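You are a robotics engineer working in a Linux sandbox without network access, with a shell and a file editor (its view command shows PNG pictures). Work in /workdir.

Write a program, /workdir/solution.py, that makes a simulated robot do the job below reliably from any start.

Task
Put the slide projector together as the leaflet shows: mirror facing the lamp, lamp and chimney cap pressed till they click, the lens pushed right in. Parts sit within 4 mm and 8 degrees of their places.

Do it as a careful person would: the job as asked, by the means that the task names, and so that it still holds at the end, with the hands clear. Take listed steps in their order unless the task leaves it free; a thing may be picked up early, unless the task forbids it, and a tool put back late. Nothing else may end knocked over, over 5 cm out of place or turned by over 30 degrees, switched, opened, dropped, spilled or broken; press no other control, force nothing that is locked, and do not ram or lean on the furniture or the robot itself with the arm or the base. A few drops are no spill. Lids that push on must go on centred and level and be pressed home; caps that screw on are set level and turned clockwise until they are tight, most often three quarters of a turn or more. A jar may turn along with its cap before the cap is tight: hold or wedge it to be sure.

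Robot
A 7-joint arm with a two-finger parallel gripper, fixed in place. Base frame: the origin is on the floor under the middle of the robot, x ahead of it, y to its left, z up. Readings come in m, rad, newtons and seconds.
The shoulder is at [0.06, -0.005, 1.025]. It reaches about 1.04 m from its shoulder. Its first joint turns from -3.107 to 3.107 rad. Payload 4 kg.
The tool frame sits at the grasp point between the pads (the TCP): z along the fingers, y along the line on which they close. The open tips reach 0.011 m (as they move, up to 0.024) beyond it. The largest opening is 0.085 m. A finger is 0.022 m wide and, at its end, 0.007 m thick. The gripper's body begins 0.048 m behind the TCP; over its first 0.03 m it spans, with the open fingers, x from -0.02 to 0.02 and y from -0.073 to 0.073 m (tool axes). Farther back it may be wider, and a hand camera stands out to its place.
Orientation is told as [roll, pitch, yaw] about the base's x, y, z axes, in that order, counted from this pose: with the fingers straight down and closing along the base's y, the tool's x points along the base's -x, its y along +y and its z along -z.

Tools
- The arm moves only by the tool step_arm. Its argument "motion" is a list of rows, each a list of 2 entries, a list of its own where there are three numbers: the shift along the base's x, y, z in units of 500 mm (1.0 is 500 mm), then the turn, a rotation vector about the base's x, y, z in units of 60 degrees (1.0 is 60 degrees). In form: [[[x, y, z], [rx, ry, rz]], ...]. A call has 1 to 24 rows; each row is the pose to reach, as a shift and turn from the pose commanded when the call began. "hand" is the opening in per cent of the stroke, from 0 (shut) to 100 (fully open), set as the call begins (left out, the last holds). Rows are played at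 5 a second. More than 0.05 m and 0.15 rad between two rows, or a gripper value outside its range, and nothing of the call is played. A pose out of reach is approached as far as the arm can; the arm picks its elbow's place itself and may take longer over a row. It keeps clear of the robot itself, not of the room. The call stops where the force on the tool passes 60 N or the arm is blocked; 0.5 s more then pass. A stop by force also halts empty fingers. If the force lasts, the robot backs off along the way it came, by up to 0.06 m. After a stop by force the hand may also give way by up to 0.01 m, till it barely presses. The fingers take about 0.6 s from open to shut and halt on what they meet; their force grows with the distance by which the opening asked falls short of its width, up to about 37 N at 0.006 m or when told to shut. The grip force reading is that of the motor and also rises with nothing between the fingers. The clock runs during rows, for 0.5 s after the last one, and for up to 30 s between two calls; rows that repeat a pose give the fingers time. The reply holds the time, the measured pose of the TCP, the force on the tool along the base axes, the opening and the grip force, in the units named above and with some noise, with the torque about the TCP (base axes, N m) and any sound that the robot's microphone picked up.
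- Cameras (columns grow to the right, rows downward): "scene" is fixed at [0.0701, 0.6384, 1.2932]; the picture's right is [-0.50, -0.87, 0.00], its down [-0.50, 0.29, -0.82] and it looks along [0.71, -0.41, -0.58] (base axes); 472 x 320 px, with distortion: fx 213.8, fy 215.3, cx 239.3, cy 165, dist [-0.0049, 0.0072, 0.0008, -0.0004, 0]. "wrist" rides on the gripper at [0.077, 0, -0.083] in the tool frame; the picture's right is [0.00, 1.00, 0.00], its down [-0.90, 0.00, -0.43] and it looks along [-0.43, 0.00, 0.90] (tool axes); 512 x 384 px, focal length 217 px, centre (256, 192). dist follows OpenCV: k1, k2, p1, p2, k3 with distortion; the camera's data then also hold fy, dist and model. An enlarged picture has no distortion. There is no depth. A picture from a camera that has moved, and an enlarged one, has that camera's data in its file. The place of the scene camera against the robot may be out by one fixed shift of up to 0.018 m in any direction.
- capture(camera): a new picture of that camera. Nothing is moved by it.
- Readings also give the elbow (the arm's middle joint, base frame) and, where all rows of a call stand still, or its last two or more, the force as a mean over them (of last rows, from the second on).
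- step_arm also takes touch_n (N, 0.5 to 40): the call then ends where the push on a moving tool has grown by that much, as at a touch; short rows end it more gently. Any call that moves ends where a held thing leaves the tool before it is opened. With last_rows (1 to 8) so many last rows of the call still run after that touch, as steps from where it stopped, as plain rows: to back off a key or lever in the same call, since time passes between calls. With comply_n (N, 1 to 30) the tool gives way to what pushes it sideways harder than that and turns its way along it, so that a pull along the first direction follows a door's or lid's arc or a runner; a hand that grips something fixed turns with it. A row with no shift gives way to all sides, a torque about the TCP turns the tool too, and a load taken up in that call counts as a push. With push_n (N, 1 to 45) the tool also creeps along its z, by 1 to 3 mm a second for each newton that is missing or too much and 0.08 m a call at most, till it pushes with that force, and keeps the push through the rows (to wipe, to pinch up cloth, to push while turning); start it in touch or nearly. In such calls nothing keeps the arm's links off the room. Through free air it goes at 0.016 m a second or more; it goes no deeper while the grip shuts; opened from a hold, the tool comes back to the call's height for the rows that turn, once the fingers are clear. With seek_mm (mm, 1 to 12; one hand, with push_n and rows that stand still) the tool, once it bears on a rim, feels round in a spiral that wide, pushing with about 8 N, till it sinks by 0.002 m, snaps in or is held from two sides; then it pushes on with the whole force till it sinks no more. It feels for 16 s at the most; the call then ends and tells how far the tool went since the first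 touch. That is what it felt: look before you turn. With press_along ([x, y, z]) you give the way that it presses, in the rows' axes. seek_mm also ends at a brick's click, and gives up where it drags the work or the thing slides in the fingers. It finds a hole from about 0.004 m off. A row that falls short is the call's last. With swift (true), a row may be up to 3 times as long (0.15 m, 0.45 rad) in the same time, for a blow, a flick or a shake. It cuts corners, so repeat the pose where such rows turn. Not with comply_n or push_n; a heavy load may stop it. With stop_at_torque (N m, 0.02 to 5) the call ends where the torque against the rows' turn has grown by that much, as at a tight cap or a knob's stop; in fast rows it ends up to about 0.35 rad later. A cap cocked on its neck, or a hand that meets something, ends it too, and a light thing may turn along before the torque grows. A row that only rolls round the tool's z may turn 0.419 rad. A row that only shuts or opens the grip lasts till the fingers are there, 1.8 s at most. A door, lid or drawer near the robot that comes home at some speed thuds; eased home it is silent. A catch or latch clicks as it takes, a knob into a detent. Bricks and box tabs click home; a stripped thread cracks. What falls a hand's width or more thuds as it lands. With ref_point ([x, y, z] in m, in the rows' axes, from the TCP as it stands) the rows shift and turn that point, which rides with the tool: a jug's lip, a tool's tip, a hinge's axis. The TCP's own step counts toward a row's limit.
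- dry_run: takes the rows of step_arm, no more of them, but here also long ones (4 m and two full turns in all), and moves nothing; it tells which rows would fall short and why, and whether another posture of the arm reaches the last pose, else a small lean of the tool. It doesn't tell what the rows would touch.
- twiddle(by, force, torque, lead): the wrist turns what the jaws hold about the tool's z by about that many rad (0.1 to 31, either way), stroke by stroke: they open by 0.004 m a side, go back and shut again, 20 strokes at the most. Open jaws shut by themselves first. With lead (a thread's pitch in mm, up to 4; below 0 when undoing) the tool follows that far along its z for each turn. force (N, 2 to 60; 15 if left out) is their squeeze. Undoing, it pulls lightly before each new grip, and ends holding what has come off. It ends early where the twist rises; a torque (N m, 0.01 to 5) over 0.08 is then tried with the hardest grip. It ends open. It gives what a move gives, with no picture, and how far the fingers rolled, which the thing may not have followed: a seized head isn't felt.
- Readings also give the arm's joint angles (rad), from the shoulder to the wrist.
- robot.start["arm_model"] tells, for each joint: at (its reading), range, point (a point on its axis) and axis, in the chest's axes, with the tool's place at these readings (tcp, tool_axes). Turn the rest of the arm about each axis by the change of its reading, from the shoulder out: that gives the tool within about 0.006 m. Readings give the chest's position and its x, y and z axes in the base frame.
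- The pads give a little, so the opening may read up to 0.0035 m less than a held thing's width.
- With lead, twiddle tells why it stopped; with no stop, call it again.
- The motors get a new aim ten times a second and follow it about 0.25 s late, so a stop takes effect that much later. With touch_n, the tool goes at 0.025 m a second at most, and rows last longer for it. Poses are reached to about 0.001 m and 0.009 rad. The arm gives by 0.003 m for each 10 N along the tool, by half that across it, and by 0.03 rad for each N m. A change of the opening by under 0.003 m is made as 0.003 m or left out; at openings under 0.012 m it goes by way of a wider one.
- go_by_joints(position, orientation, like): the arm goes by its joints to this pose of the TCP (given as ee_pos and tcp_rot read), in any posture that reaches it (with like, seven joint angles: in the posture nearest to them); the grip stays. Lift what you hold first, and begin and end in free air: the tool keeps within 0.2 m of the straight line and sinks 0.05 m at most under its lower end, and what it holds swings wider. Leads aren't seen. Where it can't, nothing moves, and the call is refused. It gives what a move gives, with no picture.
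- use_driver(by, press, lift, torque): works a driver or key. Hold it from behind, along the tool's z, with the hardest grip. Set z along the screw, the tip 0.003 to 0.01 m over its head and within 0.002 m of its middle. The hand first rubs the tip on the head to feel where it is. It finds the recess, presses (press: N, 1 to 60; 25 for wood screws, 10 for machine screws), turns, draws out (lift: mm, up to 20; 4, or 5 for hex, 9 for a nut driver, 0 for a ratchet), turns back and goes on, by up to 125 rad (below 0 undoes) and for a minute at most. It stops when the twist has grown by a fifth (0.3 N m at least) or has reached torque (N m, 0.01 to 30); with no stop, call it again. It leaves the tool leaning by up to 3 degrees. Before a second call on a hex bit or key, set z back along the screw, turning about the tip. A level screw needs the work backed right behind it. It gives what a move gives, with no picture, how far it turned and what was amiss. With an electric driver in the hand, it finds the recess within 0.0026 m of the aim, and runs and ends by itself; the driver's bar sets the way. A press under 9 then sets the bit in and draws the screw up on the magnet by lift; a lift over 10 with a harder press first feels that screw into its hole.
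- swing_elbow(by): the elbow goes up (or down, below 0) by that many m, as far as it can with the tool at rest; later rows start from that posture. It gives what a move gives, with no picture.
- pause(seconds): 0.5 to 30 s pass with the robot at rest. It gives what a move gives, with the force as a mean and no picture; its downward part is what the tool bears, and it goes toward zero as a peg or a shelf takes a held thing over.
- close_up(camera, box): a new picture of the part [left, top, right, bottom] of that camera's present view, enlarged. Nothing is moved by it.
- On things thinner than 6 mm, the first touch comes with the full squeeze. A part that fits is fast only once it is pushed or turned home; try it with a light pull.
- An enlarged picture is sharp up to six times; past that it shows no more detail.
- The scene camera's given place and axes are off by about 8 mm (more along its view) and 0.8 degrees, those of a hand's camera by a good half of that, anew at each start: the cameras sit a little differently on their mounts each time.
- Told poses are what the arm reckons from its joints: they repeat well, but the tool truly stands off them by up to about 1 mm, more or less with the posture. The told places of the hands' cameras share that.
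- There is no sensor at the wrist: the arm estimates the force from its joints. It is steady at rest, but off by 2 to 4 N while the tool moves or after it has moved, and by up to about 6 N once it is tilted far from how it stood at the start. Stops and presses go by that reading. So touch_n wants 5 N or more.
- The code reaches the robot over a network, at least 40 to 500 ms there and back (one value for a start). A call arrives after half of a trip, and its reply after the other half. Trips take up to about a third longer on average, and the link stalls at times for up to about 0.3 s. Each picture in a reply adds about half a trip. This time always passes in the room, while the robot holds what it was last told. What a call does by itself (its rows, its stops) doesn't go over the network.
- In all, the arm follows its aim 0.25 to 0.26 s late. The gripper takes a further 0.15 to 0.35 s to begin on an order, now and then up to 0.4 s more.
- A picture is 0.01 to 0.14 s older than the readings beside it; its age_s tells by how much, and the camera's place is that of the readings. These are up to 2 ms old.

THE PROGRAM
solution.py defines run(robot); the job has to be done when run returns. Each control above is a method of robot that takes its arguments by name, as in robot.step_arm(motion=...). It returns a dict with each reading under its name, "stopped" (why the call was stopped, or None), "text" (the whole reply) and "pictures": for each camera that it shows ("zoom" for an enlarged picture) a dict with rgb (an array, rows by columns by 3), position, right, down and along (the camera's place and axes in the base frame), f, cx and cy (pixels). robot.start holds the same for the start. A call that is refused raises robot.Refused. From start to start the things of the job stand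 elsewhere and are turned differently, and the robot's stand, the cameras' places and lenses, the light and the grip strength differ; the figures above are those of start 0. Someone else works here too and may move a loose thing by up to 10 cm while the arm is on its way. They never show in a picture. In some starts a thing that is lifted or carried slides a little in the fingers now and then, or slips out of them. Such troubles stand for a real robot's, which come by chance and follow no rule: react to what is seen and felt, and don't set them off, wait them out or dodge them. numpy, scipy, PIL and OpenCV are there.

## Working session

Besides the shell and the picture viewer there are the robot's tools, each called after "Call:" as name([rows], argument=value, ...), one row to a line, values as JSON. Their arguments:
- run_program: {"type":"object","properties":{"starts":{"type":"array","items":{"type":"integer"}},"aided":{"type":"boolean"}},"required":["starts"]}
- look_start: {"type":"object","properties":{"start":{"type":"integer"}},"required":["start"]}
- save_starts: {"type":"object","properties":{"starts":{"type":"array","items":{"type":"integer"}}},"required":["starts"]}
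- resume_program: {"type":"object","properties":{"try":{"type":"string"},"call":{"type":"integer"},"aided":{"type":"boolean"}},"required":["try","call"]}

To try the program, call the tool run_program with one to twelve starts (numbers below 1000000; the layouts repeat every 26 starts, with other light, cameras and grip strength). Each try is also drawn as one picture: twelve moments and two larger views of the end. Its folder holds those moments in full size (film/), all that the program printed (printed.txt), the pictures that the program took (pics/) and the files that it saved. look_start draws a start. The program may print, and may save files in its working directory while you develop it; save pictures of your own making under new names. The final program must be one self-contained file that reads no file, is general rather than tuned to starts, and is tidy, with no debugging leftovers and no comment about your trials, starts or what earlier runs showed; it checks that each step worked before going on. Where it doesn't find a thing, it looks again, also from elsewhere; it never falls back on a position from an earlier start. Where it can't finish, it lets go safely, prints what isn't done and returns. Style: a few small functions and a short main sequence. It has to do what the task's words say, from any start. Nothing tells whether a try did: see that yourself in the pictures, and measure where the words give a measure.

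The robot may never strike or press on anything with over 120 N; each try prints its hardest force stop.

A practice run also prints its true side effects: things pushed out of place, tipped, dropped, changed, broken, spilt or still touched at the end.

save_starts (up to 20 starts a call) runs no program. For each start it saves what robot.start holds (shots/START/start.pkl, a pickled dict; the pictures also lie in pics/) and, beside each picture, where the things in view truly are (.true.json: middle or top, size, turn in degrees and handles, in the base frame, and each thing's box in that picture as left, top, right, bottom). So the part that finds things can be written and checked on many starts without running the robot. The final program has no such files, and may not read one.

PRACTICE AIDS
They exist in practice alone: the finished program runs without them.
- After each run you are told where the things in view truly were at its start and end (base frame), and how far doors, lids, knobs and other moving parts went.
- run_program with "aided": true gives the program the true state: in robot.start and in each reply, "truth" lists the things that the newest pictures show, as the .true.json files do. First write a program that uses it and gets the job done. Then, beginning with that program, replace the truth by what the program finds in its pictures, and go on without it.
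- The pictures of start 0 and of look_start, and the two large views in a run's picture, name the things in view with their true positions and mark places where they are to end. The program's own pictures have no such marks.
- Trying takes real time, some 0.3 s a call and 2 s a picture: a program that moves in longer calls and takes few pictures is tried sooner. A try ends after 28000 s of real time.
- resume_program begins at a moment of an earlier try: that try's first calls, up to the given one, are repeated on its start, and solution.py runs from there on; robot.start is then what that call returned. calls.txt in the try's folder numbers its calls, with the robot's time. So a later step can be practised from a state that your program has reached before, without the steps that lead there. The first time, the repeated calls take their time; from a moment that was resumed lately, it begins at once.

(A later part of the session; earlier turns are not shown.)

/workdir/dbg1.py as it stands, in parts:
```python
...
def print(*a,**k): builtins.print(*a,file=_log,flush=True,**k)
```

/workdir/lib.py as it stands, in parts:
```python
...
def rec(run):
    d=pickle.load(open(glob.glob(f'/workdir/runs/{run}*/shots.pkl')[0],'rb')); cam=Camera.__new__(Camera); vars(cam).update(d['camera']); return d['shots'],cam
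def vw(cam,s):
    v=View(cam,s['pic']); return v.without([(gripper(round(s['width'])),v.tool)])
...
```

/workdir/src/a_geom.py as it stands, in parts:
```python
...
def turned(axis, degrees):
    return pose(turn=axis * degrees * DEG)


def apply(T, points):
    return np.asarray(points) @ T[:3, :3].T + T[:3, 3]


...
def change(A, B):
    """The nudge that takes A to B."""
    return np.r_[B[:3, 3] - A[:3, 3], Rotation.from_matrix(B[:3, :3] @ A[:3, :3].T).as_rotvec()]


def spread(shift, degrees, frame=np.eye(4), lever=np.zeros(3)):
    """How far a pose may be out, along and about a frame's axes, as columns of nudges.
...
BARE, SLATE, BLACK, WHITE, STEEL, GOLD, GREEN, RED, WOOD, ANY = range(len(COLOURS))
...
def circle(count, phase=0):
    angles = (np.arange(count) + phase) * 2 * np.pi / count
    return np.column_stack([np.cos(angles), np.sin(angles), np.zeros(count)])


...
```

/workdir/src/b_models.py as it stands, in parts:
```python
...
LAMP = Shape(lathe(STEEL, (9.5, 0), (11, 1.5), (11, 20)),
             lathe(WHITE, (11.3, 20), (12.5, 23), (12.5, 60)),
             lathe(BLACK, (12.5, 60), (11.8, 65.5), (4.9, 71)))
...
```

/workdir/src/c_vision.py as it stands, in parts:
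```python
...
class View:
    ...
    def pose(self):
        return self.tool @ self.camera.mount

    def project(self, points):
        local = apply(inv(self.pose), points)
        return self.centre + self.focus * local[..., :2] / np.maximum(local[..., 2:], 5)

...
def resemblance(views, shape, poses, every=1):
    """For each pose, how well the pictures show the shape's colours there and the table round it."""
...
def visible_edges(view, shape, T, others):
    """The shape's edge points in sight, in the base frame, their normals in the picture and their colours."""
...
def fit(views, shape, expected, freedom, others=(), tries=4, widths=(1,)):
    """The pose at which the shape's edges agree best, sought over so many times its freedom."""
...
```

```bash
cd /workdir; cat src/h_steps.py; cat dbg.py
```

```text
# ---------------------------------------------------------------- doing the work

NEAR_BOX, PAD_BOX = [96, 84, 416, 324], [128, 192, 384, 384]
LOOKOUTS = [(520, -270, 1230, 20), (640, -180, 1250, 32), (640, 180, 1250, 32), (520, 270, 1230, 20)]


class Builder:
    """Looks at the table and handles the parts."""

    def __init__(self, robot):
        self.robot, self.arm, self.scene = robot, Arm(robot), Scene()
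        self.camera = Camera(robot.start["pictures"]["wrist"], self.arm.pose)
        self.overview, self.whim, self.drawn = None, 0, False

    @property
    def held(self):
        return next((part for part in self.scene.parts if part.holder is self.arm), None)

    @property
    def load(self):
        """The bodies that move with the tool, in its frame."""
        held = [(self.held.shape, self.held.place)] if self.held else []
        return [(hand(round(self.arm.width)), np.eye(4))] + held

    def picture(self, box=None):
        if box:
            return self.robot.close_up(camera="wrist", box=box)["pictures"]["zoom"]
        return self.robot.capture(camera="wrist")["pictures"]["wrist"]

    def view(self, picture):
        view = View(self.camera, picture)
        return view.without([(gripper(round(self.arm.width)), view.tool)])

    def look(self, box=NEAR_BOX):
        view = self.view(self.picture(box))
        self.arm.pose = view.tool
        return view

    def travel(self, goal):
        """Goes to a pose by a clear way, the last stretch gently."""
        *vias, goal = route(self.arm.aim, goal, self.load, self.scene.standing())
        if norm((goal - (vias or [self.arm.aim])[-1])[:3, 3]) > 120:
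            vias.append(glide((vias or [self.arm.aim])[-1], goal, 10)[-8])
        if vias:
            self.arm.move(*vias)
        self.arm.move(goal, touch_n=14)

    def hover(self, T, thing):
        """Goes high over a pose, or beside it if the thing shows much better from there, and looks round."""
        arm, scene = self.arm, self.scene

        def sight(tool):
            if slack(tool) < 0.1 or clearance(carried(self.load, tool), scene.standing()) < 15:
                return 0
            others = carried(self.load[1:], tool) + scene.standing(root)
            return min(visibility(self.overview.seen_from(tool), scene.group(root), root.pose, others), 50)

        root, over = thing.carriers[-2] if thing else None, above(T, self.load, scene.standing())
        spots = [over] + [pose(gap * side) @ over for gap in (50, 100, 160) for side in circle(8) if thing]
        sights = np.array([sight(spot) for spot in spots] if thing else [1])
        arm.move(*route(arm.aim, spots[np.argmax(sights >= 0.7 * sights.max())], self.load, scene.standing()))
        arm.raise_elbow()
        view = self.look(None)
        scene.watch(view)
        if thing:
            scene.track(view, thing)
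        return view

    def survey(self):
        """Looks over the whole table from above; gives the views."""
        if not self.held:
            self.arm.grip(FULL_OPENING)
        pictures = []
        for *place, lean in LOOKOUTS:
            tool = pose(place) @ turned(Z, azimuth(place)) @ turned(Y, -lean) @ turned(Z, 180) @ DOWN @ pose((-77, 0, 83))
            if not pictures:
                self.arm.swing_to(tool)
            self.arm.move(tool)
            pictures.append(self.picture())
        self.camera.balance(pictures)
        views = [self.view(picture) for picture in pictures]
        self.overview = views[0]
        return [view.without(carried(self.load[1:], view.tool)) for view in views]

    def vantage(self, point, yaw):
        """A pose from which the camera shows what is round the point."""
        for lean in (10, 20, 30, 40):
            T = pose(point) @ turned(Z, azimuth(point)) @ turned(Y, -lean) @ turned(Z, yaw) @ DOWN @ pose(-140 * Z)
            if slack(T) > 0.1 and clearance(carried(self.load, T), self.scene.standing()) > 20:
                return T
        return above(T, self.load, self.scene.standing())

    def get_bearings(self):
        """Finds the camera's true place on the hand, and everything on the table."""
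        scene, views = self.scene, self.survey()
        pad_view = View(self.camera, self.picture(PAD_BOX))
        find_pads(pad_view)
        scene.map_table(views)
        scene.find(views, scene.leaflet, UPRIGHT)
        if not scene.find(views, scene.base, UPRIGHT):
            raise Trouble("the base is not in sight")
        close = []
        for yaw in (100, 180, 260):
            self.arm.move(*route(self.arm.aim, self.vantage(apply(scene.base.pose, DECK * Z), yaw), self.load, scene.standing()))
            close.append(self.look())
        scene.base.settle(calibrate(pad_view, views + close, scene.base.pose))
        for view in close:
            scene.track(view, scene.base)
        scene.update(views)

    def best_move(self, part, seats, firm, start=None):
        """The easiest move of the part, from where it is or from another start, into one of the seats."""
        options = holds(part.grips, firm)
        if start is None and part is self.held:
            options = [Hold(inv(part.place), self.arm.width, 0)]
        elif start is None:
            start = part.pose
        return choose(part.shape, options, start, seats, self.scene.standing(part), self.whim)

    def stopovers(self, part):
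        """Seats in which the part can be put down, to be taken anew."""
        scene = self.scene
        if part.packing and part.holder is not scene.table:
            return part.packing.turns((0, 180))
        lie = part.pose if part.holder is scene.table else LYING[0] if part.shape is LAMP else UPRIGHT[0]
        rest = resting(part.shape, pose(turn=lie[:3, :3]))
        seats = [Seat(scene.table, pose(spot) @ turned(Z, yaw) @ rest)
                 for spot in scene.free_spots(part) for yaw in ROUND[::2]]
        return seats + (part.packing.turns((0, 180)) if part.packing else [])

    def plan(self, part, firm):
        """The part's next move: home, or else to a stopover from which it can be brought home."""
        homes = part.home.turns(part.twins)
        direct = self.best_move(part, homes, firm)
        if direct:
            return direct
        moves = [move for seat in self.stopovers(part) if (move := self.best_move(part, [seat], firm))]
        moves = [move._replace(cost=move.cost + 2 * onward.cost) for move in moves
                 if (onward := self.best_move(part, homes, firm, move.seat.pose))]
        return min(moves, key=lambda move: move.cost, default=None)

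    def grasp(self, thing, hold):
        """Closes the fingers on a thing with this hold."""
        arm, scene, up = self.arm, self.scene, approach(thing.pose @ hold.tool)

        def tool(gap):
            return pose(gap * up) @ thing.pose @ hold.tool

        arm.grip(opening(tool(0), hold.width, scene.standing()) or hold.width + 4)
        self.hover(tool(30), thing)
        self.travel(tool(30))
        scene.track(self.look(), thing)
        arm.move(tool(22), tool(0), touch_n=10)
        arm.grip(0)

    def let_go(self, *but):
        """Opens the fingers as far as there is room, and draws them off."""
        arm = self.arm
        arm.grip(opening(arm.pose, arm.width, self.scene.standing(*but)) or arm.width + 4)
        arm.move(pose(35 * approach(arm.pose)) @ arm.aim, stride=12)

    def pick(self, part, hold):
        """Takes the part with this hold and lifts it clear."""
        arm, scene = self.arm, self.scene
        self.grasp(part, hold)
        if abs(arm.width - hold.width) > 1.5 + 0.08 * hold.width:
            self.let_go(part)
            raise Trouble(f"the fingers did not get the {part.name}")
        part.holder, part.place = arm, inv(hold.tool)
        gap = way_out(part.shape, part.pose, hold, Z, scene.standing()) or 45
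        arm.move(raised(arm.aim, gap), stride=8)

    def check_hold(self, views, expected):
        """Sees how the part sits between the fingers, by views that have different things behind it."""
        views = [view.seen_from(np.eye(4)) for view in views]
        freedom = spread((1.2, 0.3, 2), (0.5, 2, 1), lever=expected[:3, 3])
        self.held.place = fit(views, self.held.shape, expected, freedom, widths=(1, 3)).pose

    def put(self, part, seat):
        """Carries the held part to a seat, pushes it in and lets go."""
        arm, scene = self.arm, self.scene

        def tool(gap):
            return pose(gap * seat.out) @ seat.pose @ inv(part.place)

        holder = seat.holder if seat.depth else None
        gap = way_out(part.shape, seat.pose, Hold(inv(part.place), arm.width, 0), seat.out, scene.standing())
        if not gap:
            raise Trouble(f"the {part.name} has shifted in the fingers")
        gripped, views = part.place, [self.hover(tool(gap), holder)]
        self.check_hold(views, gripped)
        self.travel(tool(gap))
        views.append(self.look())
        self.check_hold(views, gripped)
        if holder:
            scene.track(views[-1], holder)
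        arm.move(tool(seat.depth + 4), touch_n=8)
        self.insert(part, seat)
        part.settle(part.pose if seat.depth else seat.pose, seat.holder)
        self.let_go(part)

    def insert(self, part, seat):
        """Pushes the held part into the seat, feeling for the way in if it lands on the rim."""
        arm, out = self.arm, seat.out

        def gap():
            return (part.pose - seat.pose)[:3, 3] @ out

        def advance(force):
            arm.reach(pose(-(gap() + 2) * out) @ arm.aim, touch_n=force)

        clicks = arm.clicks
        advance(7)
        if seat.depth and gap() > max(seat.depth - 4, 3):
            arm.push(-out, 10, rows=2, seek_mm=5)
        if seat.depth and gap() > max(seat.depth - 4, 3):
            arm.move(pose(15 * out) @ arm.aim)
            raise Trouble(f"the {part.name} does not go in")
        if out[2] < 0.5:
            advance(part.force)
        elif seat.depth:
            for force in (10, 20, 30):
                if force <= part.force and arm.clicks == clicks and (part.clicks or gap() > 0.3):
                    arm.push(-out, force)
        part.clicked = arm.clicks > clicks

    def hold_on(self, thing, grip):
        """The easiest hold with this grip on a thing that stays where it is."""
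        options = holds((grip,))
        costs = strain(thing.pose @ [hold.tool for hold in options]) + [hold.cost for hold in options]
        for i in np.argsort(costs)[:np.isfinite(costs).sum()]:
            if opening(thing.pose @ options[i].tool, grip.width, self.scene.standing()):
                return options[i]
        raise Trouble(f"the fingers cannot get at the {thing.name}")

    def press(self, part):
        """Presses a part home with the shut fingertips."""
        arm, scene = self.arm, self.scene
        hold = self.hold_on(part, Grip(tuple(part.crown + 3 * Z), 0, 0, ROUND))
        arm.grip(0)
        self.travel(raised(part.pose @ hold.tool, 20))
        scene.track(self.look(), part.holder)
        arm.move(raised(part.pose @ hold.tool, 8))
        arm.reach(raised(arm.aim, -35), touch_n=6)
        clicks, home = arm.clicks, apply(part.home.pose, part.crown)[2]
        for force in np.linspace(10, part.force, 4):
            arm.push(-Z, force)
            proud = apply(arm.pose, gripper(0).corners)[:, 2].min() - home
            if arm.clicks > clicks or (proud < 1 and not part.clicks):
                break
        part.clicked |= arm.clicks > clicks
        part.settle(raised(part.pose, proud - part.misfit[1]))
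        arm.move(raised(arm.aim, 40), stride=12)

    def pinch(self, lens):
        """Squeezes the lens home against its standard, where a push would only shift the base."""
        base, front = self.scene.base, apply(lens.place, lens.crown)[0]
        self.grasp(base, self.hold_on(base, Grip(((85.4 + front) / 2, 0, 70), front - 85.4, 6, FACES)))
        self.arm.grip(0)
        self.let_go(base)

    def draw_base_nearer(self):
        """Slides the base a little towards the robot by its standard."""
        base = self.scene.base
        self.grasp(base, self.hold_on(base, Grip((108, 0, 76), 51.2, 8, ACROSS)))
        shift = pose(-35 * turned(Z, azimuth(base.pose[:3, 3]))[:3, 0])
        self.arm.move(shift @ self.arm.aim, stride=4)
        base.settle(shift @ base.pose)
        self.let_go(base)

    def inspect(self, part):
        """Sees how a part sits in its home."""
        view = self.look()
        self.scene.track(view, part.holder)
        self.scene.follow(view, part, spread((0.5, 0.5, 2), 1, part.pose), 0.1)

    def install(self, part):
        """Brings one part home."""
        while part.holder is not part.home.holder:
            move = self.plan(part, True)
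            if not move and part.shape is LENS and not self.held and not self.drawn:
                self.drawn = True
                self.draw_base_nearer()
                continue
            move = move or self.plan(part, False)
            if not move:
                raise Trouble(f"there is no way to hold the {part.name}")
            if not self.held:
                self.pick(part, move.hold)
            self.put(part, move.seat)
        self.inspect(part)
        if part.misfit[1] > 2.5 or (part.clicks and not part.clicked):
            (self.pinch if part.shape is LENS else self.press)(part)
            self.inspect(part)
        if part.misfit[1] > 3 or part.misfit[0] > 3 or part.misfit[2] > 6:
            raise Trouble(f"the {part.name} does not sit right")
        part.place = min(part.home.turns(part.twins), key=lambda seat: norm(seat.place - part.place)).place

    def rise(self):
        """Takes the hand up and out of the work."""
        arm, obstacles = self.arm, self.scene.standing()
        if obstacles:
            arm.move(above(arm.aim, self.load, obstacles, 40))
        place = SHOULDER + 450 * turned(Z, azimuth(arm.aim[:3, 3]))[:3, 0] + 50 * Z
        arm.move(pose(place, lean_and_yaw(arm.aim)[1] * Z) @ DOWN)

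    def recover(self):
        """Looks afresh at what the hand holds and where everything is."""
        if self.held:
            self.arm.grip(0)
            if self.arm.width < 1.5:
                self.held.holder = None
        self.rise()
        missing = self.scene.update(self.survey())
        for thing in missing:
            if thing is not self.scene.leaflet:
                raise Trouble(f"the {thing.name} is not in sight")

    def persist(self, step, *args):
        """Does a step, and after a trouble looks round and tries it again in another way."""
        for attempt in range(4):
            self.whim = 0.4 * max(attempt - 1, 0)
            try:
                if attempt:
                    self.recover()
                return step(*args)
            except (Trouble, self.robot.Refused) as trouble:
                print(f"Trouble: {trouble}")
        raise Trouble("it failed too often")


def run(robot):
    builder = Builder(robot)
    builder.get_bearings()
    for part in builder.scene.parts:
        builder.persist(builder.install, part)
    builder.rise()


# ======== debug harness
import builtins, pickle, time, traceback, os
_log=open('log.txt','w'); _t0=time.time()
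np.set_printoptions(precision=1,suppress=True,linewidth=200)
def log(*a): builtins.print(*a,file=_log,flush=True)
D=SimpleNamespace(truth=[],n=0,shots=[],b=None,view=None,calls=0)
TN={'base':'projector base','leaflet':'projector leaflet','hood':'lamp hood','lamp':'projector lamp','mirror':'lamp mirror','lens':'projection lens','rear condenser':'condenser lens','front condenser':'condenser lens','first slide':'mountain slide','second slide':'mountain slide'}
def terr(th):
    c=[t for t in D.truth if t['name']==TN.get(th.name,th.name)]
    if not c or not th.carriers[-1]: return ''
    m=apply(th.pose,th.shape.middle); t=min(c,key=lambda t:norm(np.array(t['centre'])*1e3-m))
    yw=np.degrees(np.arctan2(th.pose[1,0],th.pose[0,0]))
    return f"err {m-np.array(t['centre'])*1e3} yaw {(yw-t['yaw']+180)%360-180:.1f} tilt {np.degrees(np.arccos(min(1,th.pose[2,2]))):.1f}/{t['tilt']}"
class Spy:
    def __init__(s,r): s._r=r; s.start=r.start; s.Refused=r.Refused
    def __getattr__(s,name):
        def call(**k):
            r=getattr(s._r,name)(**k); D.calls+=1
            if r.get('pictures'):
                D.truth=r.get('truth') or []; p=list(r['pictures'].values())[0]
                D.shots.append(dict(call=D.calls,pic=p,truth=D.truth,width=D.b.arm.width,tool=D.b.arm.pose))
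                log(f'  #{D.calls} pic', *[l for l in r['text'].split('\n') if 'heard' in l])
            else:
                skip=('time_s','ee_pos','tcp_rot','contact_force','torque','grip_width','grasp_force','joint angles','elbow','chest position','chest axes','mean force')
                extra=[l for l in r['text'].split('\n') if l.split(':')[0] not in skip and not l.startswith('joints allow')]
                o={a:(np.round(b,1) if not isinstance(b,str) else b) for a,b in k.items() if a not in('motion','position','orientation','like','press_along')}
                log(f"  #{D.calls} {r['time_s']}s {name if name!='step_arm' else len(k['motion'])}",*[f'{a}={b}' for a,b in o.items()],np.array(r['ee_pos'])*1e3,np.degrees(r['tcp_rot']).round(),'F',np.array(r['contact_force']),'w',round(r['grip_width']*1e3,1),'J',np.array(r['joint angles']),*extra)
            return r
        return call
def wrap(cls,name,after=None,before=None):
    f=getattr(cls,name)
    def g(self,*a,**k):
        if before: before(self,*a)
        t=time.process_time(); r=f(self,*a,**k)
        if after: after(self,r,time.process_time()-t,*a)
        return r
    setattr(cls,name,g)
_fit,_search=fit,search
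def fit(views,shape,T,freedom,others=(),tries=4,widths=(1,)):
    r=_fit(views,shape,T,freedom,others,tries,widths)
    if len(widths)>1:
        D.shots[-1].setdefault('fits',[]).append((getattr(D,'what',''),T,r[0],r.agreement,freedom))
        log(f'      fit {r.agreement:.2f}',change(T,r[0])*[1,1,1,57.3,57.3,57.3],r.count,D.what)
    return r
def search(*a,**k):
    r=_search(*a,**k); D.merit=r[1]; return r
def _state():
    if D.shots: D.shots[-1]['things']={t.name:(t.pose,getattr(t.holder,'name','arm' if t.holder is D.b.arm else 'table')) for t in D.b.scene.things if t.carriers[-1]}; D.shots[-1]['mount']=D.b.camera.mount
def _vb(self,view,th,*a): D.verbose=1; D.what=th.name; _state()
def _va(self,r,t,view,th,*a): D.verbose=0; log(f'    seen {th.name}',terr(th),f'{t:.1f}s'); _state()
wrap(Scene,'follow',_va,_vb)
def _true_in_hand(th):
    c=[t for t in D.truth if t['name']==TN.get(th.name,th.name)]
    if not c: return ''
    m=apply(th.pose,th.shape.middle); t=min(c,key=lambda t:norm(np.array(t['centre'])*1e3-m))
    return np.array(apply(inv(D.b.arm.pose),np.array(t['centre'])*1e3))
def _hb(self,views,exp): D.what=self.held.name; _state()
def _ha(self,r,t,views,exp):
    th=self.held; tr=_true_in_hand(th); _state()
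    if len(tr): log(f'    hold {th.name} slid',tr-apply(exp,th.shape.middle),'err',apply(th.place,th.shape.middle)-tr,terr(th)[-24:])
wrap(Builder,'check_hold',_ha,_hb)
wrap(Scene,'find',lambda s,r,t,v,th,*a: log(f'    find {th.name} {len(a[0]) if a else 0} {r} {D.merit:.2f}',apply(th.pose,th.shape.middle) if r else '',f'{t:.1f}s'))
wrap(Builder,'get_bearings',lambda s,r,t: log('   mount',change(s.camera.told,s.camera.mount)*[1,1,1,573,573,573],s.scene.base.pose[:3,3]))
wrap(Builder,'plan',lambda s,r,t,part,firm: log(f'   plan {part.name} {firm}',r and (r.hold.width,r.hold.cost,r.hold.tool[:3,2].round(2),getattr(r.seat.holder,'name','table'),round(r.cost,2)),f'{t:.1f}s'))
wrap(Builder,'install',lambda s,r,t,part: log(f'  INSTALLED {part.name}',D.mis,part.clicked),lambda s,part: log(f'== {part.name}  ({time.time()-_t0:.0f}s real)'))
for _n in ('pick','put','insert','press','survey','recover','pinch','draw_base_nearer','inspect'):
    if hasattr(Builder,_n): wrap(Builder,_n,(lambda n: lambda s,r,t,*a: log(f'   /{n}',np.array(a[0].misfit) if a and n in('insert','press','pinch') else ''))(_n),(lambda n: lambda s,*a: log(f'   {n}'))(_n))
wrap(Builder,'inspect',lambda s,r,t,p: setattr(D,'mis',np.array(p.misfit)))
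_init=Builder.__init__
def _i(self,robot): D.b=self; _init(self,robot)
Builder.__init__=_i
_ti=Trouble.__init__
def _tinit(self,*a): log('  !! TROUBLE',*a); _ti(self,*a)
Trouble.__init__=_tinit
_run=run
def run(robot):
    try: _run(Spy(robot))
    except Exception: log(traceback.format_exc()); builtins.print('CRASH',traceback.format_exc()[-300:])
    finally:
        log(f'end {time.time()-_t0:.0f}s real, cpu {time.process_time():.0f}')
        pickle.dump(dict(shots=D.shots,camera=D.b.camera and vars(D.b.camera)),open('shots.pkl','wb'))
```

```bash
cd /workdir; ls runs | tail -12; cat cl.py lg.sh ed.py; cat sv.py cr.py ag.py; ls runs/025_start12
```

```text
023_start2
023_start4
024_start12
024_start13
024_start2
024_start4
025_start0
025_start12
025_start13
025_start14
025_start2
025_start4
# compact log: python3 cl.py RUNGLOB [from] [to]
import sys,glob,re
for f in sorted(glob.glob(f'runs/{sys.argv[1]}*/log.txt')):
    print('#####',f.split('/')[1]); o=''; on=len(sys.argv)<3; ins=False
    for l in open(f):
        l=l.strip(); w=l.split()
        if len(sys.argv)>2 and sys.argv[2] in l: on=True
        if on and len(sys.argv)>3 and sys.argv[3] in l: break
        if not on or not w: continue
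        if l.startswith('=='): print(o); o=l.split('(')[0][3:].strip()[:11]+':'
        elif w[0]=='fit': o+=' '+w[1][2:]; v=[float(x) for x in re.findall(r'-?\d+\.\d*',l)[1:7]]; m=max(map(abs,v[:3])); a=max(map(abs,v[3:])); o+=f'({m:.0f},{a:.0f}°)' if m>2.5 or a>2.5 else ''
        elif w[0] in('pick','put','press','pinch','inspect','recover','survey','draw_base_nearer'): o+=' |'+w[0]; ins=w[0] in('press','pinch')
        elif w[0]=='hold':
            a,b=[[float(x) for x in g.split()] for g in re.findall(r'\[([^]]*)\]',l)[:2]]
            if max(map(abs,a))>2.2 or max(map(abs,b))>1.8: o+=f'<slid{a}err{b}>'.replace(' ','')
        elif w[0]=='insert': o+=' |ins'; ins=True
        elif w[0]=='/insert': ins=False; o+=' ='+re.sub(' +',' ',l[8:])
        elif w[0]=='plan' and 'base' not in l and 'hood' not in l and 'carrier' not in l: o+=' PLAN'+('-' if 'None' in l else '>')
        elif w[0][0]=='#' and w[1]!='pic':
            t=''
            if ins: t=''.join(re.findall(r'(?:touch_n|push_n|seek_mm|hand)=[\d.]+',l)).replace('touch_n=','t').replace('push_n=','p').replace('seek_mm=','s').replace('.0','')
            if 'stopped' in l: t+='!'
            m=re.search(r'heard: (\w+)',l)
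            if m: t+='*'+m.group(1)
            if ins and t: t+='@'+re.findall(r'\[([^]]*)\]',l)[0].split()[2]
            if t: o+=' '+(w[0] if not ins else '')+t
        elif w[0]=='INSTALLED': o+=' OK'+re.sub(' +',' ',l[l.index('['):]).replace(' False','').replace(' True','c')
        elif w[0]=='!!': o+='\n   '+l+'\n   '
        elif w[0]=='find': o+=' f:'+''.join(x[:4] for x in w[1:3] if not x.isdigit())+('+' if 'True' in l else '-')+re.search(r'(True|False) (\S+)',l).group(2)[2:]
        elif 'Error' in l or w[0]=='end': o+='\n'+l
    print(o)
# sh lg.sh RUN [from-pattern] [lines]
awk -v p="${2:-mount}" '$0~p{f=1} f' runs/$1*/log.txt | grep -v '^  File\|^    [a-z_~^ ]*[~^]\|^    t=time\|pic$' | sed 's/ J \[[^]]*\]//; s/  */ /g' | cut -c1-${4:-190} | head -${3:-120}
def sub(f,a,b):
    f=f if '.' in f else __import__('glob').glob(f'src/{f}_*.py')[0]
    s=open(f).read(); assert s.count(a)==1,(f,s.count(a),a); open(f,'w').write(s.replace(a,b))
def between(f,a,b,new):
    f=f if '.' in f else __import__('glob').glob(f'src/{f}_*.py')[0]
    s=open(f).read(); i=s.index(a); j=s.index(b,i+1) if b else len(s); open(f,'w').write(s[:i]+new+s[j:])
# show shots: python3 sv.py RUN call call ...   (draws the believed things over the pictures)
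from lib import *
shots,cam=rec(sys.argv[1]); sc=Scene(); S={t.name:t.shape for t in sc.things}; ims=[]
for c in sys.argv[2:]:
    raw=c.endswith('r'); s=[s for s in shots if s['call']==int(c.rstrip('r'))][0]; cam.mount=s.get('mount',cam.mount); v=vw(cam,s)
    items=[] if raw else [(S[n],T) for n,(T,h) in s.get('things',{}).items()]
    im=draw(v,[]); im=np.uint8(255*(im/255.)**0.7); im=draw(v,items,im=im)
    if not raw and s.get('fits') and s['fits'][-1][3]<0.4 and s['fits'][-1][0] in S: draw(v,[(S[s['fits'][-1][0]],s['fits'][-1][2])],col=(255,255,0),im=im)
    cv2.putText(im,c,(5,20),0,0.6,(0,0,255),2); ims.append(cv2.resize(im,(512,384)))
while len(ims)%min(3,len(ims)): ims.append(0*ims[0])
n=min(3,len(ims)); cv2.imwrite('m1.png',np.vstack([np.hstack(ims[i:i+n]) for i in range(0,len(ims),n)]))
# crops: python3 cr.py RUN name:call ...
from lib import *
def crops(run,specs,shapes={},half=None,refit=False,n=4):
    shots,cam=rec(run); sc=Scene(); S={t.name:t.shape for t in sc.things}; S.update(shapes); ims=[]
    for sp in specs:
        name,c,*pt=sp.split(':'); s=[s for s in shots if s['call']==int(c)][0]; cam.mount=s.get('mount',cam.mount); v=vw(cam,s)
        name=[k for k in S if name in k][0]; T=s['things'][name][0]; oth=[(S[k],x[0]) for k,x in s['things'].items() if k!=name]
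        if refit: F=fit([v],S[name],T,refit(T),oth); T,a=F.pose,F.agreement; print(sp,round(a,2),change(s['things'][name][0],T)*[1,1,1,57,57,57])
        P=apply(T,eval(pt[0]) if pt else S[name].middle); u=v.project(P); h=(half or 0.6*norm(S[name].high-S[name].low))*v.scale(P[None]); k=190/h
        im=np.uint8(255*(np.clip(s['pic']['rgb'][...,::-1]/255.,0,1))**0.55)
        im=cv2.warpAffine(im,np.array([[k,0,190-k*(u[0]-.5)],[0,k,190-k*(u[1]-.5)]]),(380,380),flags=cv2.INTER_CUBIC)
        for q in (v.project(visible_edges(v,S[name],T,oth)[0])-u)*k+190: cv2.circle(im,(int(q[0]*16),int(q[1]*16)),12,(255,0,255),-1,cv2.LINE_AA,4)
        cv2.putText(im,sp,(5,20),0,0.5,(0,0,255),1); ims.append(im)
    n=min(n,len(ims))
    while len(ims)%n: ims.append(0*ims[0])
    cv2.imwrite('m1.png',np.vstack([np.hstack(ims[i:i+n]) for i in range(0,len(ims),n)]))
if __name__=='__main__': crops(sys.argv[1],sys.argv[2:],half=42)
# per-edge agreement picture: python3 ag.py RUN name:call ...
from lib import *
sc=Scene(); S={t.name:t.shape for t in sc.things}; ims=[]
for sp in sys.argv[1:]:
    run,name,c=sp.split(':'); shots,cam=rec(run); name=[k for k in S if name in k][0]
    s=[s for s in shots if s['call']==int(c)][0] if c.isdigit() else [s for s in shots if s.get('things',{}).get(name,(0,0))[1]=='arm'][int(c[1:])]
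    cam.mount=s['mount']; v=vw(cam,s); T=s['things'][name][0]; oth=[(S[k],x[0]) for k,x in s['things'].items() if k!=name]
    T=snap([v],S[name],T,T,spread(.5,.5),oth).pose
    P,ac,col=visible_edges(v,S[name],T,oth); a=evidence(v,S[name],T,.8,oth)[1]
    im=np.ascontiguousarray(np.uint8(255*(s['pic']['rgb'][...,::-1]/255.)**0.7))
    for q,x in zip(v.project(P)-.5,a): cv2.circle(im,(int(q[0]*16),int(q[1]*16)),20,(0,255,0) if x>.6 else (255,100,0) if x>.25 else (0,0,255),-1,cv2.LINE_AA,4)
    m=cv2.cvtColor(np.uint8(255*v.colours[np.bincount(col).argmax()]),cv2.COLOR_GRAY2BGR); ims.append(np.vstack([im,cv2.resize(m,(512,192))]))
cv2.imwrite('m1.png',np.hstack(ims))
calls.txt
film
film.png
log.txt
pics
printed.txt
shots.pkl
solution.py
```

```bash
cd /workdir; cut -c1-220 runs/025_start12/log.txt | head -130
```

```text
   survey
  #1 1.2s 2 hand=100.0 [ 454.5  -69.5 1099. ] [0. 0. 0.] F [ 0.2 -0.3  0.1] w 85.2 J [ 0.1  0.2  0.4  1.5 -0.1  1.5 -2.9]
  #2 10.6s go_by_joints [ 482.2 -247.2 1125.8] [  0.  20. 149.] F [-1.   0.7  0.3] w 85.2 J [-0.6  0.2 -0.1  1.5  0.   1.1 -0. ]
  #3 11.9s 2 [ 481.7 -248.5 1125.7] [  0.  20. 149.] F [-1.3  1.1  0.1] w 85.2 J [-0.6  0.2 -0.1  1.5  0.   1.1 -0. ]
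  #4 pic
  #5 14.7s 5 [ 619.5 -173.6 1138.5] [ -0.  32. 163.] F [-1.1 -0.5 -0.4] w 85.2 J [-0.5  0.3 -0.2  1.4  0.1  0.9 -0.1]
  #6 pic
  #7 18.3s 10 [ 619.5  173.2 1137.9] [  -0.   32. -163.] F [-2.1  0.3  0.2] w 85.2 J [-0.   0.3 -0.4  1.4  0.2  0.9 -0.1]
  #8 pic
  #9 21.0s 5 [ 481.9  247.6 1126. ] [   0.   20. -149.] F [-1.  -0.5 -0.5] w 85.2 J [ 0.1  0.2 -0.5  1.5  0.1  1.2 -0.1]
  #10 pic
   /survey 
  #11 pic
    find leaflet 1 True 0.39 [924.5  13.3 873.1] 2.0s
    find base 1 True 0.26 [569.8 -27.1 782.4] 2.9s
  #12 32.4s 17 [545.4 -26.3 901.1] [-10.   2.  97.] F [ 0.1  0.  -0.4] w 85.2 J [-0.1  0.5  0.   1.8 -0.   0.7 -1.4]
  #13 pic
  #14 36.4s 11 [545.1 -26.3 900.6] [ -0.  10. 177.] F [-1.1  0.   0.1] w 85.2 J [-0.3  0.5 -0.4  1.8  0.3  0.7 -0.2]
  #15 pic
  #16 40.3s 11 [545.7 -25.7 901.3] [  10.    2. -103.] F [-1.  -0.7 -0.3] w 85.2 J [-0.5  0.6 -0.7  1.8  0.6  0.8  0.9]
  #17 pic
      fit 0.65 [ 0.2  0.1 -0.  -0.  -0.   0. ] 790 base
    seen base err [-0.1  0.4  0.5] yaw 0.4 tilt 0.1/0 0.4s
      fit 0.71 [-0.3 -0.1  0.   0.  -0.  -0.1] 878 base
    seen base err [-0.4  0.4  0.5] yaw 0.4 tilt 0.1/0 0.4s
      fit 0.64 [ 0.  -0.2  0.   0.   0.   0.1] 840 base
    seen base err [-0.3  0.2  0.5] yaw 0.4 tilt 0.1/0 0.4s
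    find base 0 True 0.37 [569.4 -28.7 782.5] 0.2s
    find slide block 1 True 0.27 [ 504.3 -321.5  749.8] 1.8s
    find optics block 1 True 0.24 [483.3 243.3 749.6] 1.7s
    find hood 1 True 0.40 [720.7 288.5 784.6] 1.6s
    find lamp 1 True 0.16 [590.3 310.6 752.5] 3.0s
    find chimney cap 1 True 0.37 [ 682.1 -234.1  751.3] 2.1s
   mount [-6.  -0.2  5.2  2.3 -0.5 -6.1] [569.4 -28.8 740. ]
== lamp  (78s real)
   plan lamp True (25, 0.2, array([ 1. , -0. , -0.3]), 'base', np.float64(2.91)) 0.4s
   pick
  #18 59.5s 2 hand=45.7 [545.7 -25.7 901.3] [  10.    2. -103.] F [-1.  -0.8 -0.2] w 39.6 J [-0.5  0.6 -0.7  1.8  0.6  0.8  0.9]
  #19 63.0s 11 [572.3 142.  887.1] [  -7.    2. -178.] F [-0.5 -1.2  0.3] w 39.6 J [-0.1  0.7 -0.4  1.5  0.2  1.  -0.4]
  #20 66.2s 11 [597.7 294.1 874.7] [ -0. -15. 114.] F [ 1.   0.1 -0.2] w 39.6 J [ 0.3  0.9 -0.2  1.1 -0.2  1.2 -1.5]
  #21 pic
      fit 0.46 [-0.1  0.4 -0.  -0.  -0.  -0.2] 737 optics block
    seen optics block err [-0.8  0.7 -0.4] yaw -0.4 tilt 0.1/0 0.3s
      fit 0.22 [-0.4  2.1 -0.  -0.  -0.  -2.6] 198 lamp
    seen lamp err [ 1.5 -6.  -0.5] yaw 20.9 tilt 90.0/90 0.2s
      fit 0.54 [-0.1  0.   0.   0.  -0.  -0.5] 195 hood
    seen hood err [-1.3  0.5 -0.4] yaw -0.9 tilt 0.1/0 0.2s
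      fit 0.22 [ 0.1  0.  -0.  -0.  -0.  -0.1] 198 lamp
    seen lamp err [ 1.5 -5.9 -0.5] yaw 20.7 tilt 90.0/90 0.2s
  #22 71.8s 3 touch_n=14 [594.9 295.  802.5] [ -0. -15. 112.] F [-0.1 -0.9  1.2] w 39.6 J [ 0.3  1.  -0.1  1.2 -0.2  1.  -1.5]
  #23 pic
      fit 0.17 [-0.2  3.1  0.  -0.  -0.  -0.5] 192 lamp
  !! TROUBLE the lamp is not where it was
   recover
  #24 74.6s 4 [595.1 295.3 914.9] [ -0. -15. 112.] F [ 0.9 -0.5 -1.2] w 39.6 J [ 0.3  0.8 -0.2  1.1 -0.1  1.2 -1.6]
  #25 77.0s 7 [ 453.2  217.6 1075.7] [ -0.  -0. 111.] F [-1.3 -1.1 -0.2] w 39.6 J [ 0.4  0.3 -0.1  1.4  0.   1.4 -1.7]
   survey
  #26 79.3s 2 hand=100.0 [ 454.   217.4 1075.2] [  0.   0. 111.] F [ 0.  -1.1 -0.6] w 85.2 J [ 0.4  0.3 -0.1  1.4  0.   1.5 -1.7]
  #27 85.4s go_by_joints [ 481.8 -248.2 1125.6] [ -0.  20. 150.] F [ 0.   0.  -0.6] w 85.2 J [-0.6  0.2 -0.1  1.5  0.   1.2 -0. ]
  #28 86.7s 2 [ 481.9 -247.7 1125.5] [  0.  20. 150.] F [-0.8  1.  -0.6] w 85.2 J [-0.6  0.2 -0.1  1.5  0.   1.1 -0. ]
  #29 pic
  #30 89.5s 5 [ 620.3 -172.6 1138.6] [ -0.  32. 163.] F [-1.6 -0.7 -0.1] w 85.2 J [-0.4  0.3 -0.2  1.4  0.1  0.9 -0.1]
  #31 pic
  #32 93.3s 10 [ 619.5  174.4 1139.2] [   0.   32. -163.] F [-2.7 -1.3  0. ] w 85.2 J [ 0.   0.3 -0.4  1.4  0.2  0.9 -0.1]
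  #33 pic
  #34 95.9s 5 [ 482.2  248.  1125.5] [   0.   20. -150.] F [-1.5 -0.7  0.6] w 85.2 J [ 0.1  0.2 -0.5  1.5  0.1  1.2 -0.1]
  #35 pic
   /survey 
    find base 0 True 0.38 [569.3 -28.8 782.3] 0.2s
    find slide block 0 True 0.26 [ 504.5 -321.3  749.9] 0.1s
    find optics block 0 True 0.23 [483.5 243.4 749.7] 0.1s
    find lamp 0 True 0.18 [590.2 310.7 752.3] 0.1s
    find hood 0 True 0.40 [720.8 288.5 784.5] 0.1s
    find chimney cap 0 True 0.38 [ 682.2 -234.4  751.3] 0.1s
   /recover 
== lamp  (114s real)
   plan lamp True (25, 0.2, array([ 1. , -0. , -0.3]), 'base', np.float64(2.91)) 0.1s
   pick
  #36 99.7s 2 hand=45.7 [ 482.   248.1 1125.7] [   0.   20. -150.] F [-1.2 -1.   0.1] w 38.9 J [ 0.1  0.2 -0.5  1.5  0.1  1.2 -0.1]
  #37 104.0s 16 [597.7 294.3 873.5] [  0. -15. 115.] F [-0.7  0.3  0.1] w 38.9 J [ 0.3  0.9 -0.2  1.1 -0.2  1.2 -1.5]
  #38 pic
      fit 0.46 [ 0.1  0.3 -0.  -0.  -0.  -0.2] 743 optics block
    seen optics block err [-0.5  0.7 -0.3] yaw -0.4 tilt 0.2/0 0.3s
      fit 0.21 [-0.7  3.4  0.  -0.  -0.  -1.5] 198 lamp
    seen lamp err [ 1.6 -4.3 -0.7] yaw 119.8 tilt 90.1/90 0.2s
      fit 0.53 [ 0.1  0.5  0.   0.  -0.  -0.3] 193 hood
    seen hood err [-1.1  1.  -0.5] yaw -0.8 tilt 0.2/0 0.2s
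      fit 0.23 [-0.   1.4  0.   0.   0.  -0.9] 198 lamp
    seen lamp err [ 1.1 -3.2 -0.7] yaw 118.8 tilt 90.1/90 0.2s
  #39 109.7s 3 touch_n=14 [595.  298.5 802.1] [  0. -15. 112.] F [-0.3 -1.   1.7] w 38.9 J [ 0.3  1.  -0.2  1.2 -0.1  1.  -1.5]
  #40 pic
      fit 0.14 [-0.2  0.2 -0.   0.   0.  -0.4] 193 lamp
  !! TROUBLE the lamp is not where it was
   recover
  #41 112.4s 4 [594.5 298.  915.2] [  0. -15. 112.] F [ 0.2 -0.8  0.5] w 38.9 J [ 0.3  0.8 -0.2  1.1 -0.2  1.3 -1.5]
  #42 114.8s 7 [ 452.7  218.5 1075.1] [ -0.   0. 112.] F [-0.5 -0.3 -0.4] w 38.9 J [ 0.4  0.3 -0.1  1.4  0.   1.4 -1.7]
   survey
  #43 116.8s 2 hand=100.0 [ 453.1  218.6 1074.7] [ -0.   0. 112.] F [-0.7 -0.6  0. ] w 84.7 J [ 0.4  0.3 -0.1  1.4  0.   1.4 -1.7]
  #44 122.8s go_by_joints [ 481.7 -247.9 1125.8] [  0.  20. 149.] F [-0.9  2.5  0.5] w 84.7 J [-0.6  0.2 -0.1  1.5  0.   1.2 -0. ]
  #45 124.2s 2 [ 482.6 -248.  1125.6] [ -0.  20. 150.] F [-1.7  0.5  0.5] w 84.7 J [-0.6  0.2 -0.1  1.5  0.   1.1 -0. ]
  #46 pic
  #47 126.7s 5 [ 620.2 -173.1 1138.8] [  0.  32. 163.] F [-2.5  0.6  0.2] w 84.7 J [-0.4  0.3 -0.2  1.4  0.1  0.9 -0. ]
  #48 pic
  #49 130.4s 10 [ 619.9  175.  1138.7] [  -0.   32. -163.] F [-1.5  0.2 -0.4] w 84.7 J [-0.   0.3 -0.4  1.4  0.2  0.9 -0.1]
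  #50 pic
  #51 133.2s 5 [ 481.5  247.5 1125.8] [   0.   20. -149.] F [-0.8  0.  -0.1] w 84.7 J [ 0.1  0.2 -0.5  1.5  0.1  1.1 -0.1]
  #52 pic
   /survey 
    find base 0 True 0.38 [569.2 -28.8 782.3] 0.2s
    find slide block 0 True 0.29 [ 503.9 -321.8  749.8] 0.2s
    find optics block 0 True 0.24 [483.3 243.6 749.8] 0.1s
    find lamp 0 True 0.18 [590.6 310.9 752.5] 0.1s
    find hood 0 True 0.40 [720.7 288.9 784.5] 0.1s
    find chimney cap 0 True 0.37 [ 681.6 -233.4  751.3] 0.1s
   /recover 
== lamp  (142s real)
   plan lamp True (25, 0.2, array([ 1. , -0. , -0.3]), 'base', np.float64(3.1)) 0.2s
   pick
  #53 137.2s 2 hand=45.7 [ 482.4  246.6 1125.6] [   0.   20. -149.] F [-0.3  0.  -0.2] w 38.9 J [ 0.1  0.2 -0.5  1.5  0.1  1.2 -0.1]
  #54 141.5s 16 [598.1 294.5 873.5] [ -0. -15. 114.] F [ 0.1 -0.3 -1.4] w 38.9 J [ 0.3  0.9 -0.2  1.1 -0.1  1.2 -1.5]
  #55 pic
      fit 0.44 [-0.2  0.2 -0.  -0.  -0.  -0.2] 736 optics block
    seen optics block err [-0.9  0.8 -0.2] yaw -0.4 tilt 0.2/0 0.4s
      fit 0.21 [-1.3  1.5  0.  -0.  -0.  -2.3] 199 lamp
    seen lamp err [ 0.9 -6.2 -0.5] yaw 79.9 tilt 90.1/90 0.2s
      fit 0.52 [-0.3 -0.1 -0.   0.  -0.  -0.3] 199 hood
    seen hood err [-1.6  0.9 -0.5] yaw -0.8 tilt 0.1/0 0.2s
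      fit 0.23 [ 0.5  0.2 -0.   0.   0.  -0.8] 199 lamp
    seen lamp err [ 1.  -6.1 -0.5] yaw 79.1 tilt 90.1/90 0.2s
  #56 147.3s 3 touch_n=14 [594.1 295.2 802.3] [ -0. -15. 111.] F [ 0.4 -0.1  0.8] w 38.9 J [ 0.3  0.9 -0.1  1.2 -0.2  1.  -1.5]
```

```bash
cd /workdir; cat lib.py; python3 cr.py 025_start12 lamp:21 lamp:23 lamp:38 lamp:40
```

```text
import os,time,sys,glob,pickle,json
os.environ['OMP_NUM_THREADS']=os.environ['OPENBLAS_NUM_THREADS']='1'
exec(compile(''.join(open(f).read() for f in sorted(glob.glob('/workdir/src/[a-h]_*.py'))),'/workdir/solution.py','exec'))
np.set_printoptions(precision=2,suppress=True,linewidth=180)
def rec(run):
    d=pickle.load(open(glob.glob(f'/workdir/runs/{run}*/shots.pkl')[0],'rb')); cam=Camera.__new__(Camera); vars(cam).update(d['camera']); return d['shots'],cam
def vw(cam,s):
    v=View(cam,s['pic']); return v.without([(gripper(round(s['width'])),v.tool)])
def draw(view,items,sc=1,col=(255,0,255),im=None):
    if im is None:
        im=np.uint8(np.clip(view.image*view.camera.table_rgb-8,0,255))[...,::-1].copy(); im=cv2.resize(im,None,fx=sc,fy=sc,interpolation=cv2.INTER_CUBIC)
    for k,(sh,T) in enumerate(items):
        P=visible_edges(view,sh,T,items[:k]+items[k+1:])[0]
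        for u,v in view.project(P)*sc-0.5: cv2.circle(im,(int(u*16),int(v*16)),8,col,-1,cv2.LINE_AA,4)
    return im
```

View /workdir/m1.png

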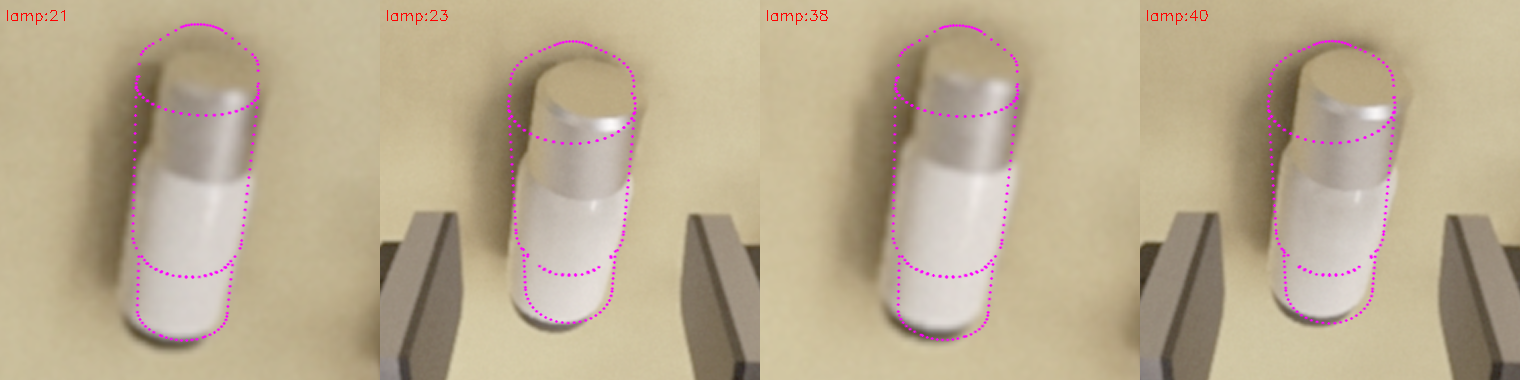

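```bash
cd /workdir; cat > t1.py <<'E'
from lib import *
shots,cam=rec('025_start12'); 
s=[s for s in shots if s['call']==21][0]; cam.mount=s['mount']; T=s['things']['lamp'][0]
views=[vw(cam,s) for s in shots[:4]]
F=T@pose((0,0,71))@turned(Y,180)
fr=spread((4, 4, 0.1), (0.05, 0.05, 4))
ims=[]
for A in T,F:
    b=fit(views,LAMP,A,fr,(),1); print(b.agreement,resemblance(views,LAMP,b.pose[None]),resemblance(views,LAMP,A[None]),change(A,b.pose))
for v in views:
    P=apply(T,LAMP.middle); u=v.project(P); k=7
    if not (0<u[0]<512 and 0<u[1]<384): continue
    M=np.array([[k,0,190-k*(u[0]-.5)],[0,k,190-k*(u[1]-.5)]])
    im=np.uint8(np.clip(v.image*cam.table_rgb-8,0,255))[...,::-1].copy()
    row=[cv2.warpAffine(im,M,(380,380),flags=cv2.INTER_CUBIC)]
    for q in (v.project(visible_edges(v,LAMP,b.pose,[])[0])-u)*k+190: cv2.circle(row[0],(int(q[0]*16),int(q[1]*16)),12,(255,0,255),-1,cv2.LINE_AA,4)
    for c in (WHITE,STEEL,BLACK): row.append(cv2.cvtColor(cv2.warpAffine(np.uint8(255*v.colours[c]),M,(380,380)),cv2.COLOR_GRAY2BGR))
    ims.append(np.hstack(row))
cv2.imwrite('m1.png',np.vstack(ims))
E
python3 t1.py
```

```text
0.30148802368108735 [0.35] [0.36] [ 1.18 -1.79  0.    0.    0.   -0.04]
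0.3000834796754893 [0.42] [0.33] [1.66 7.17 0.   0.   0.   0.04]
```

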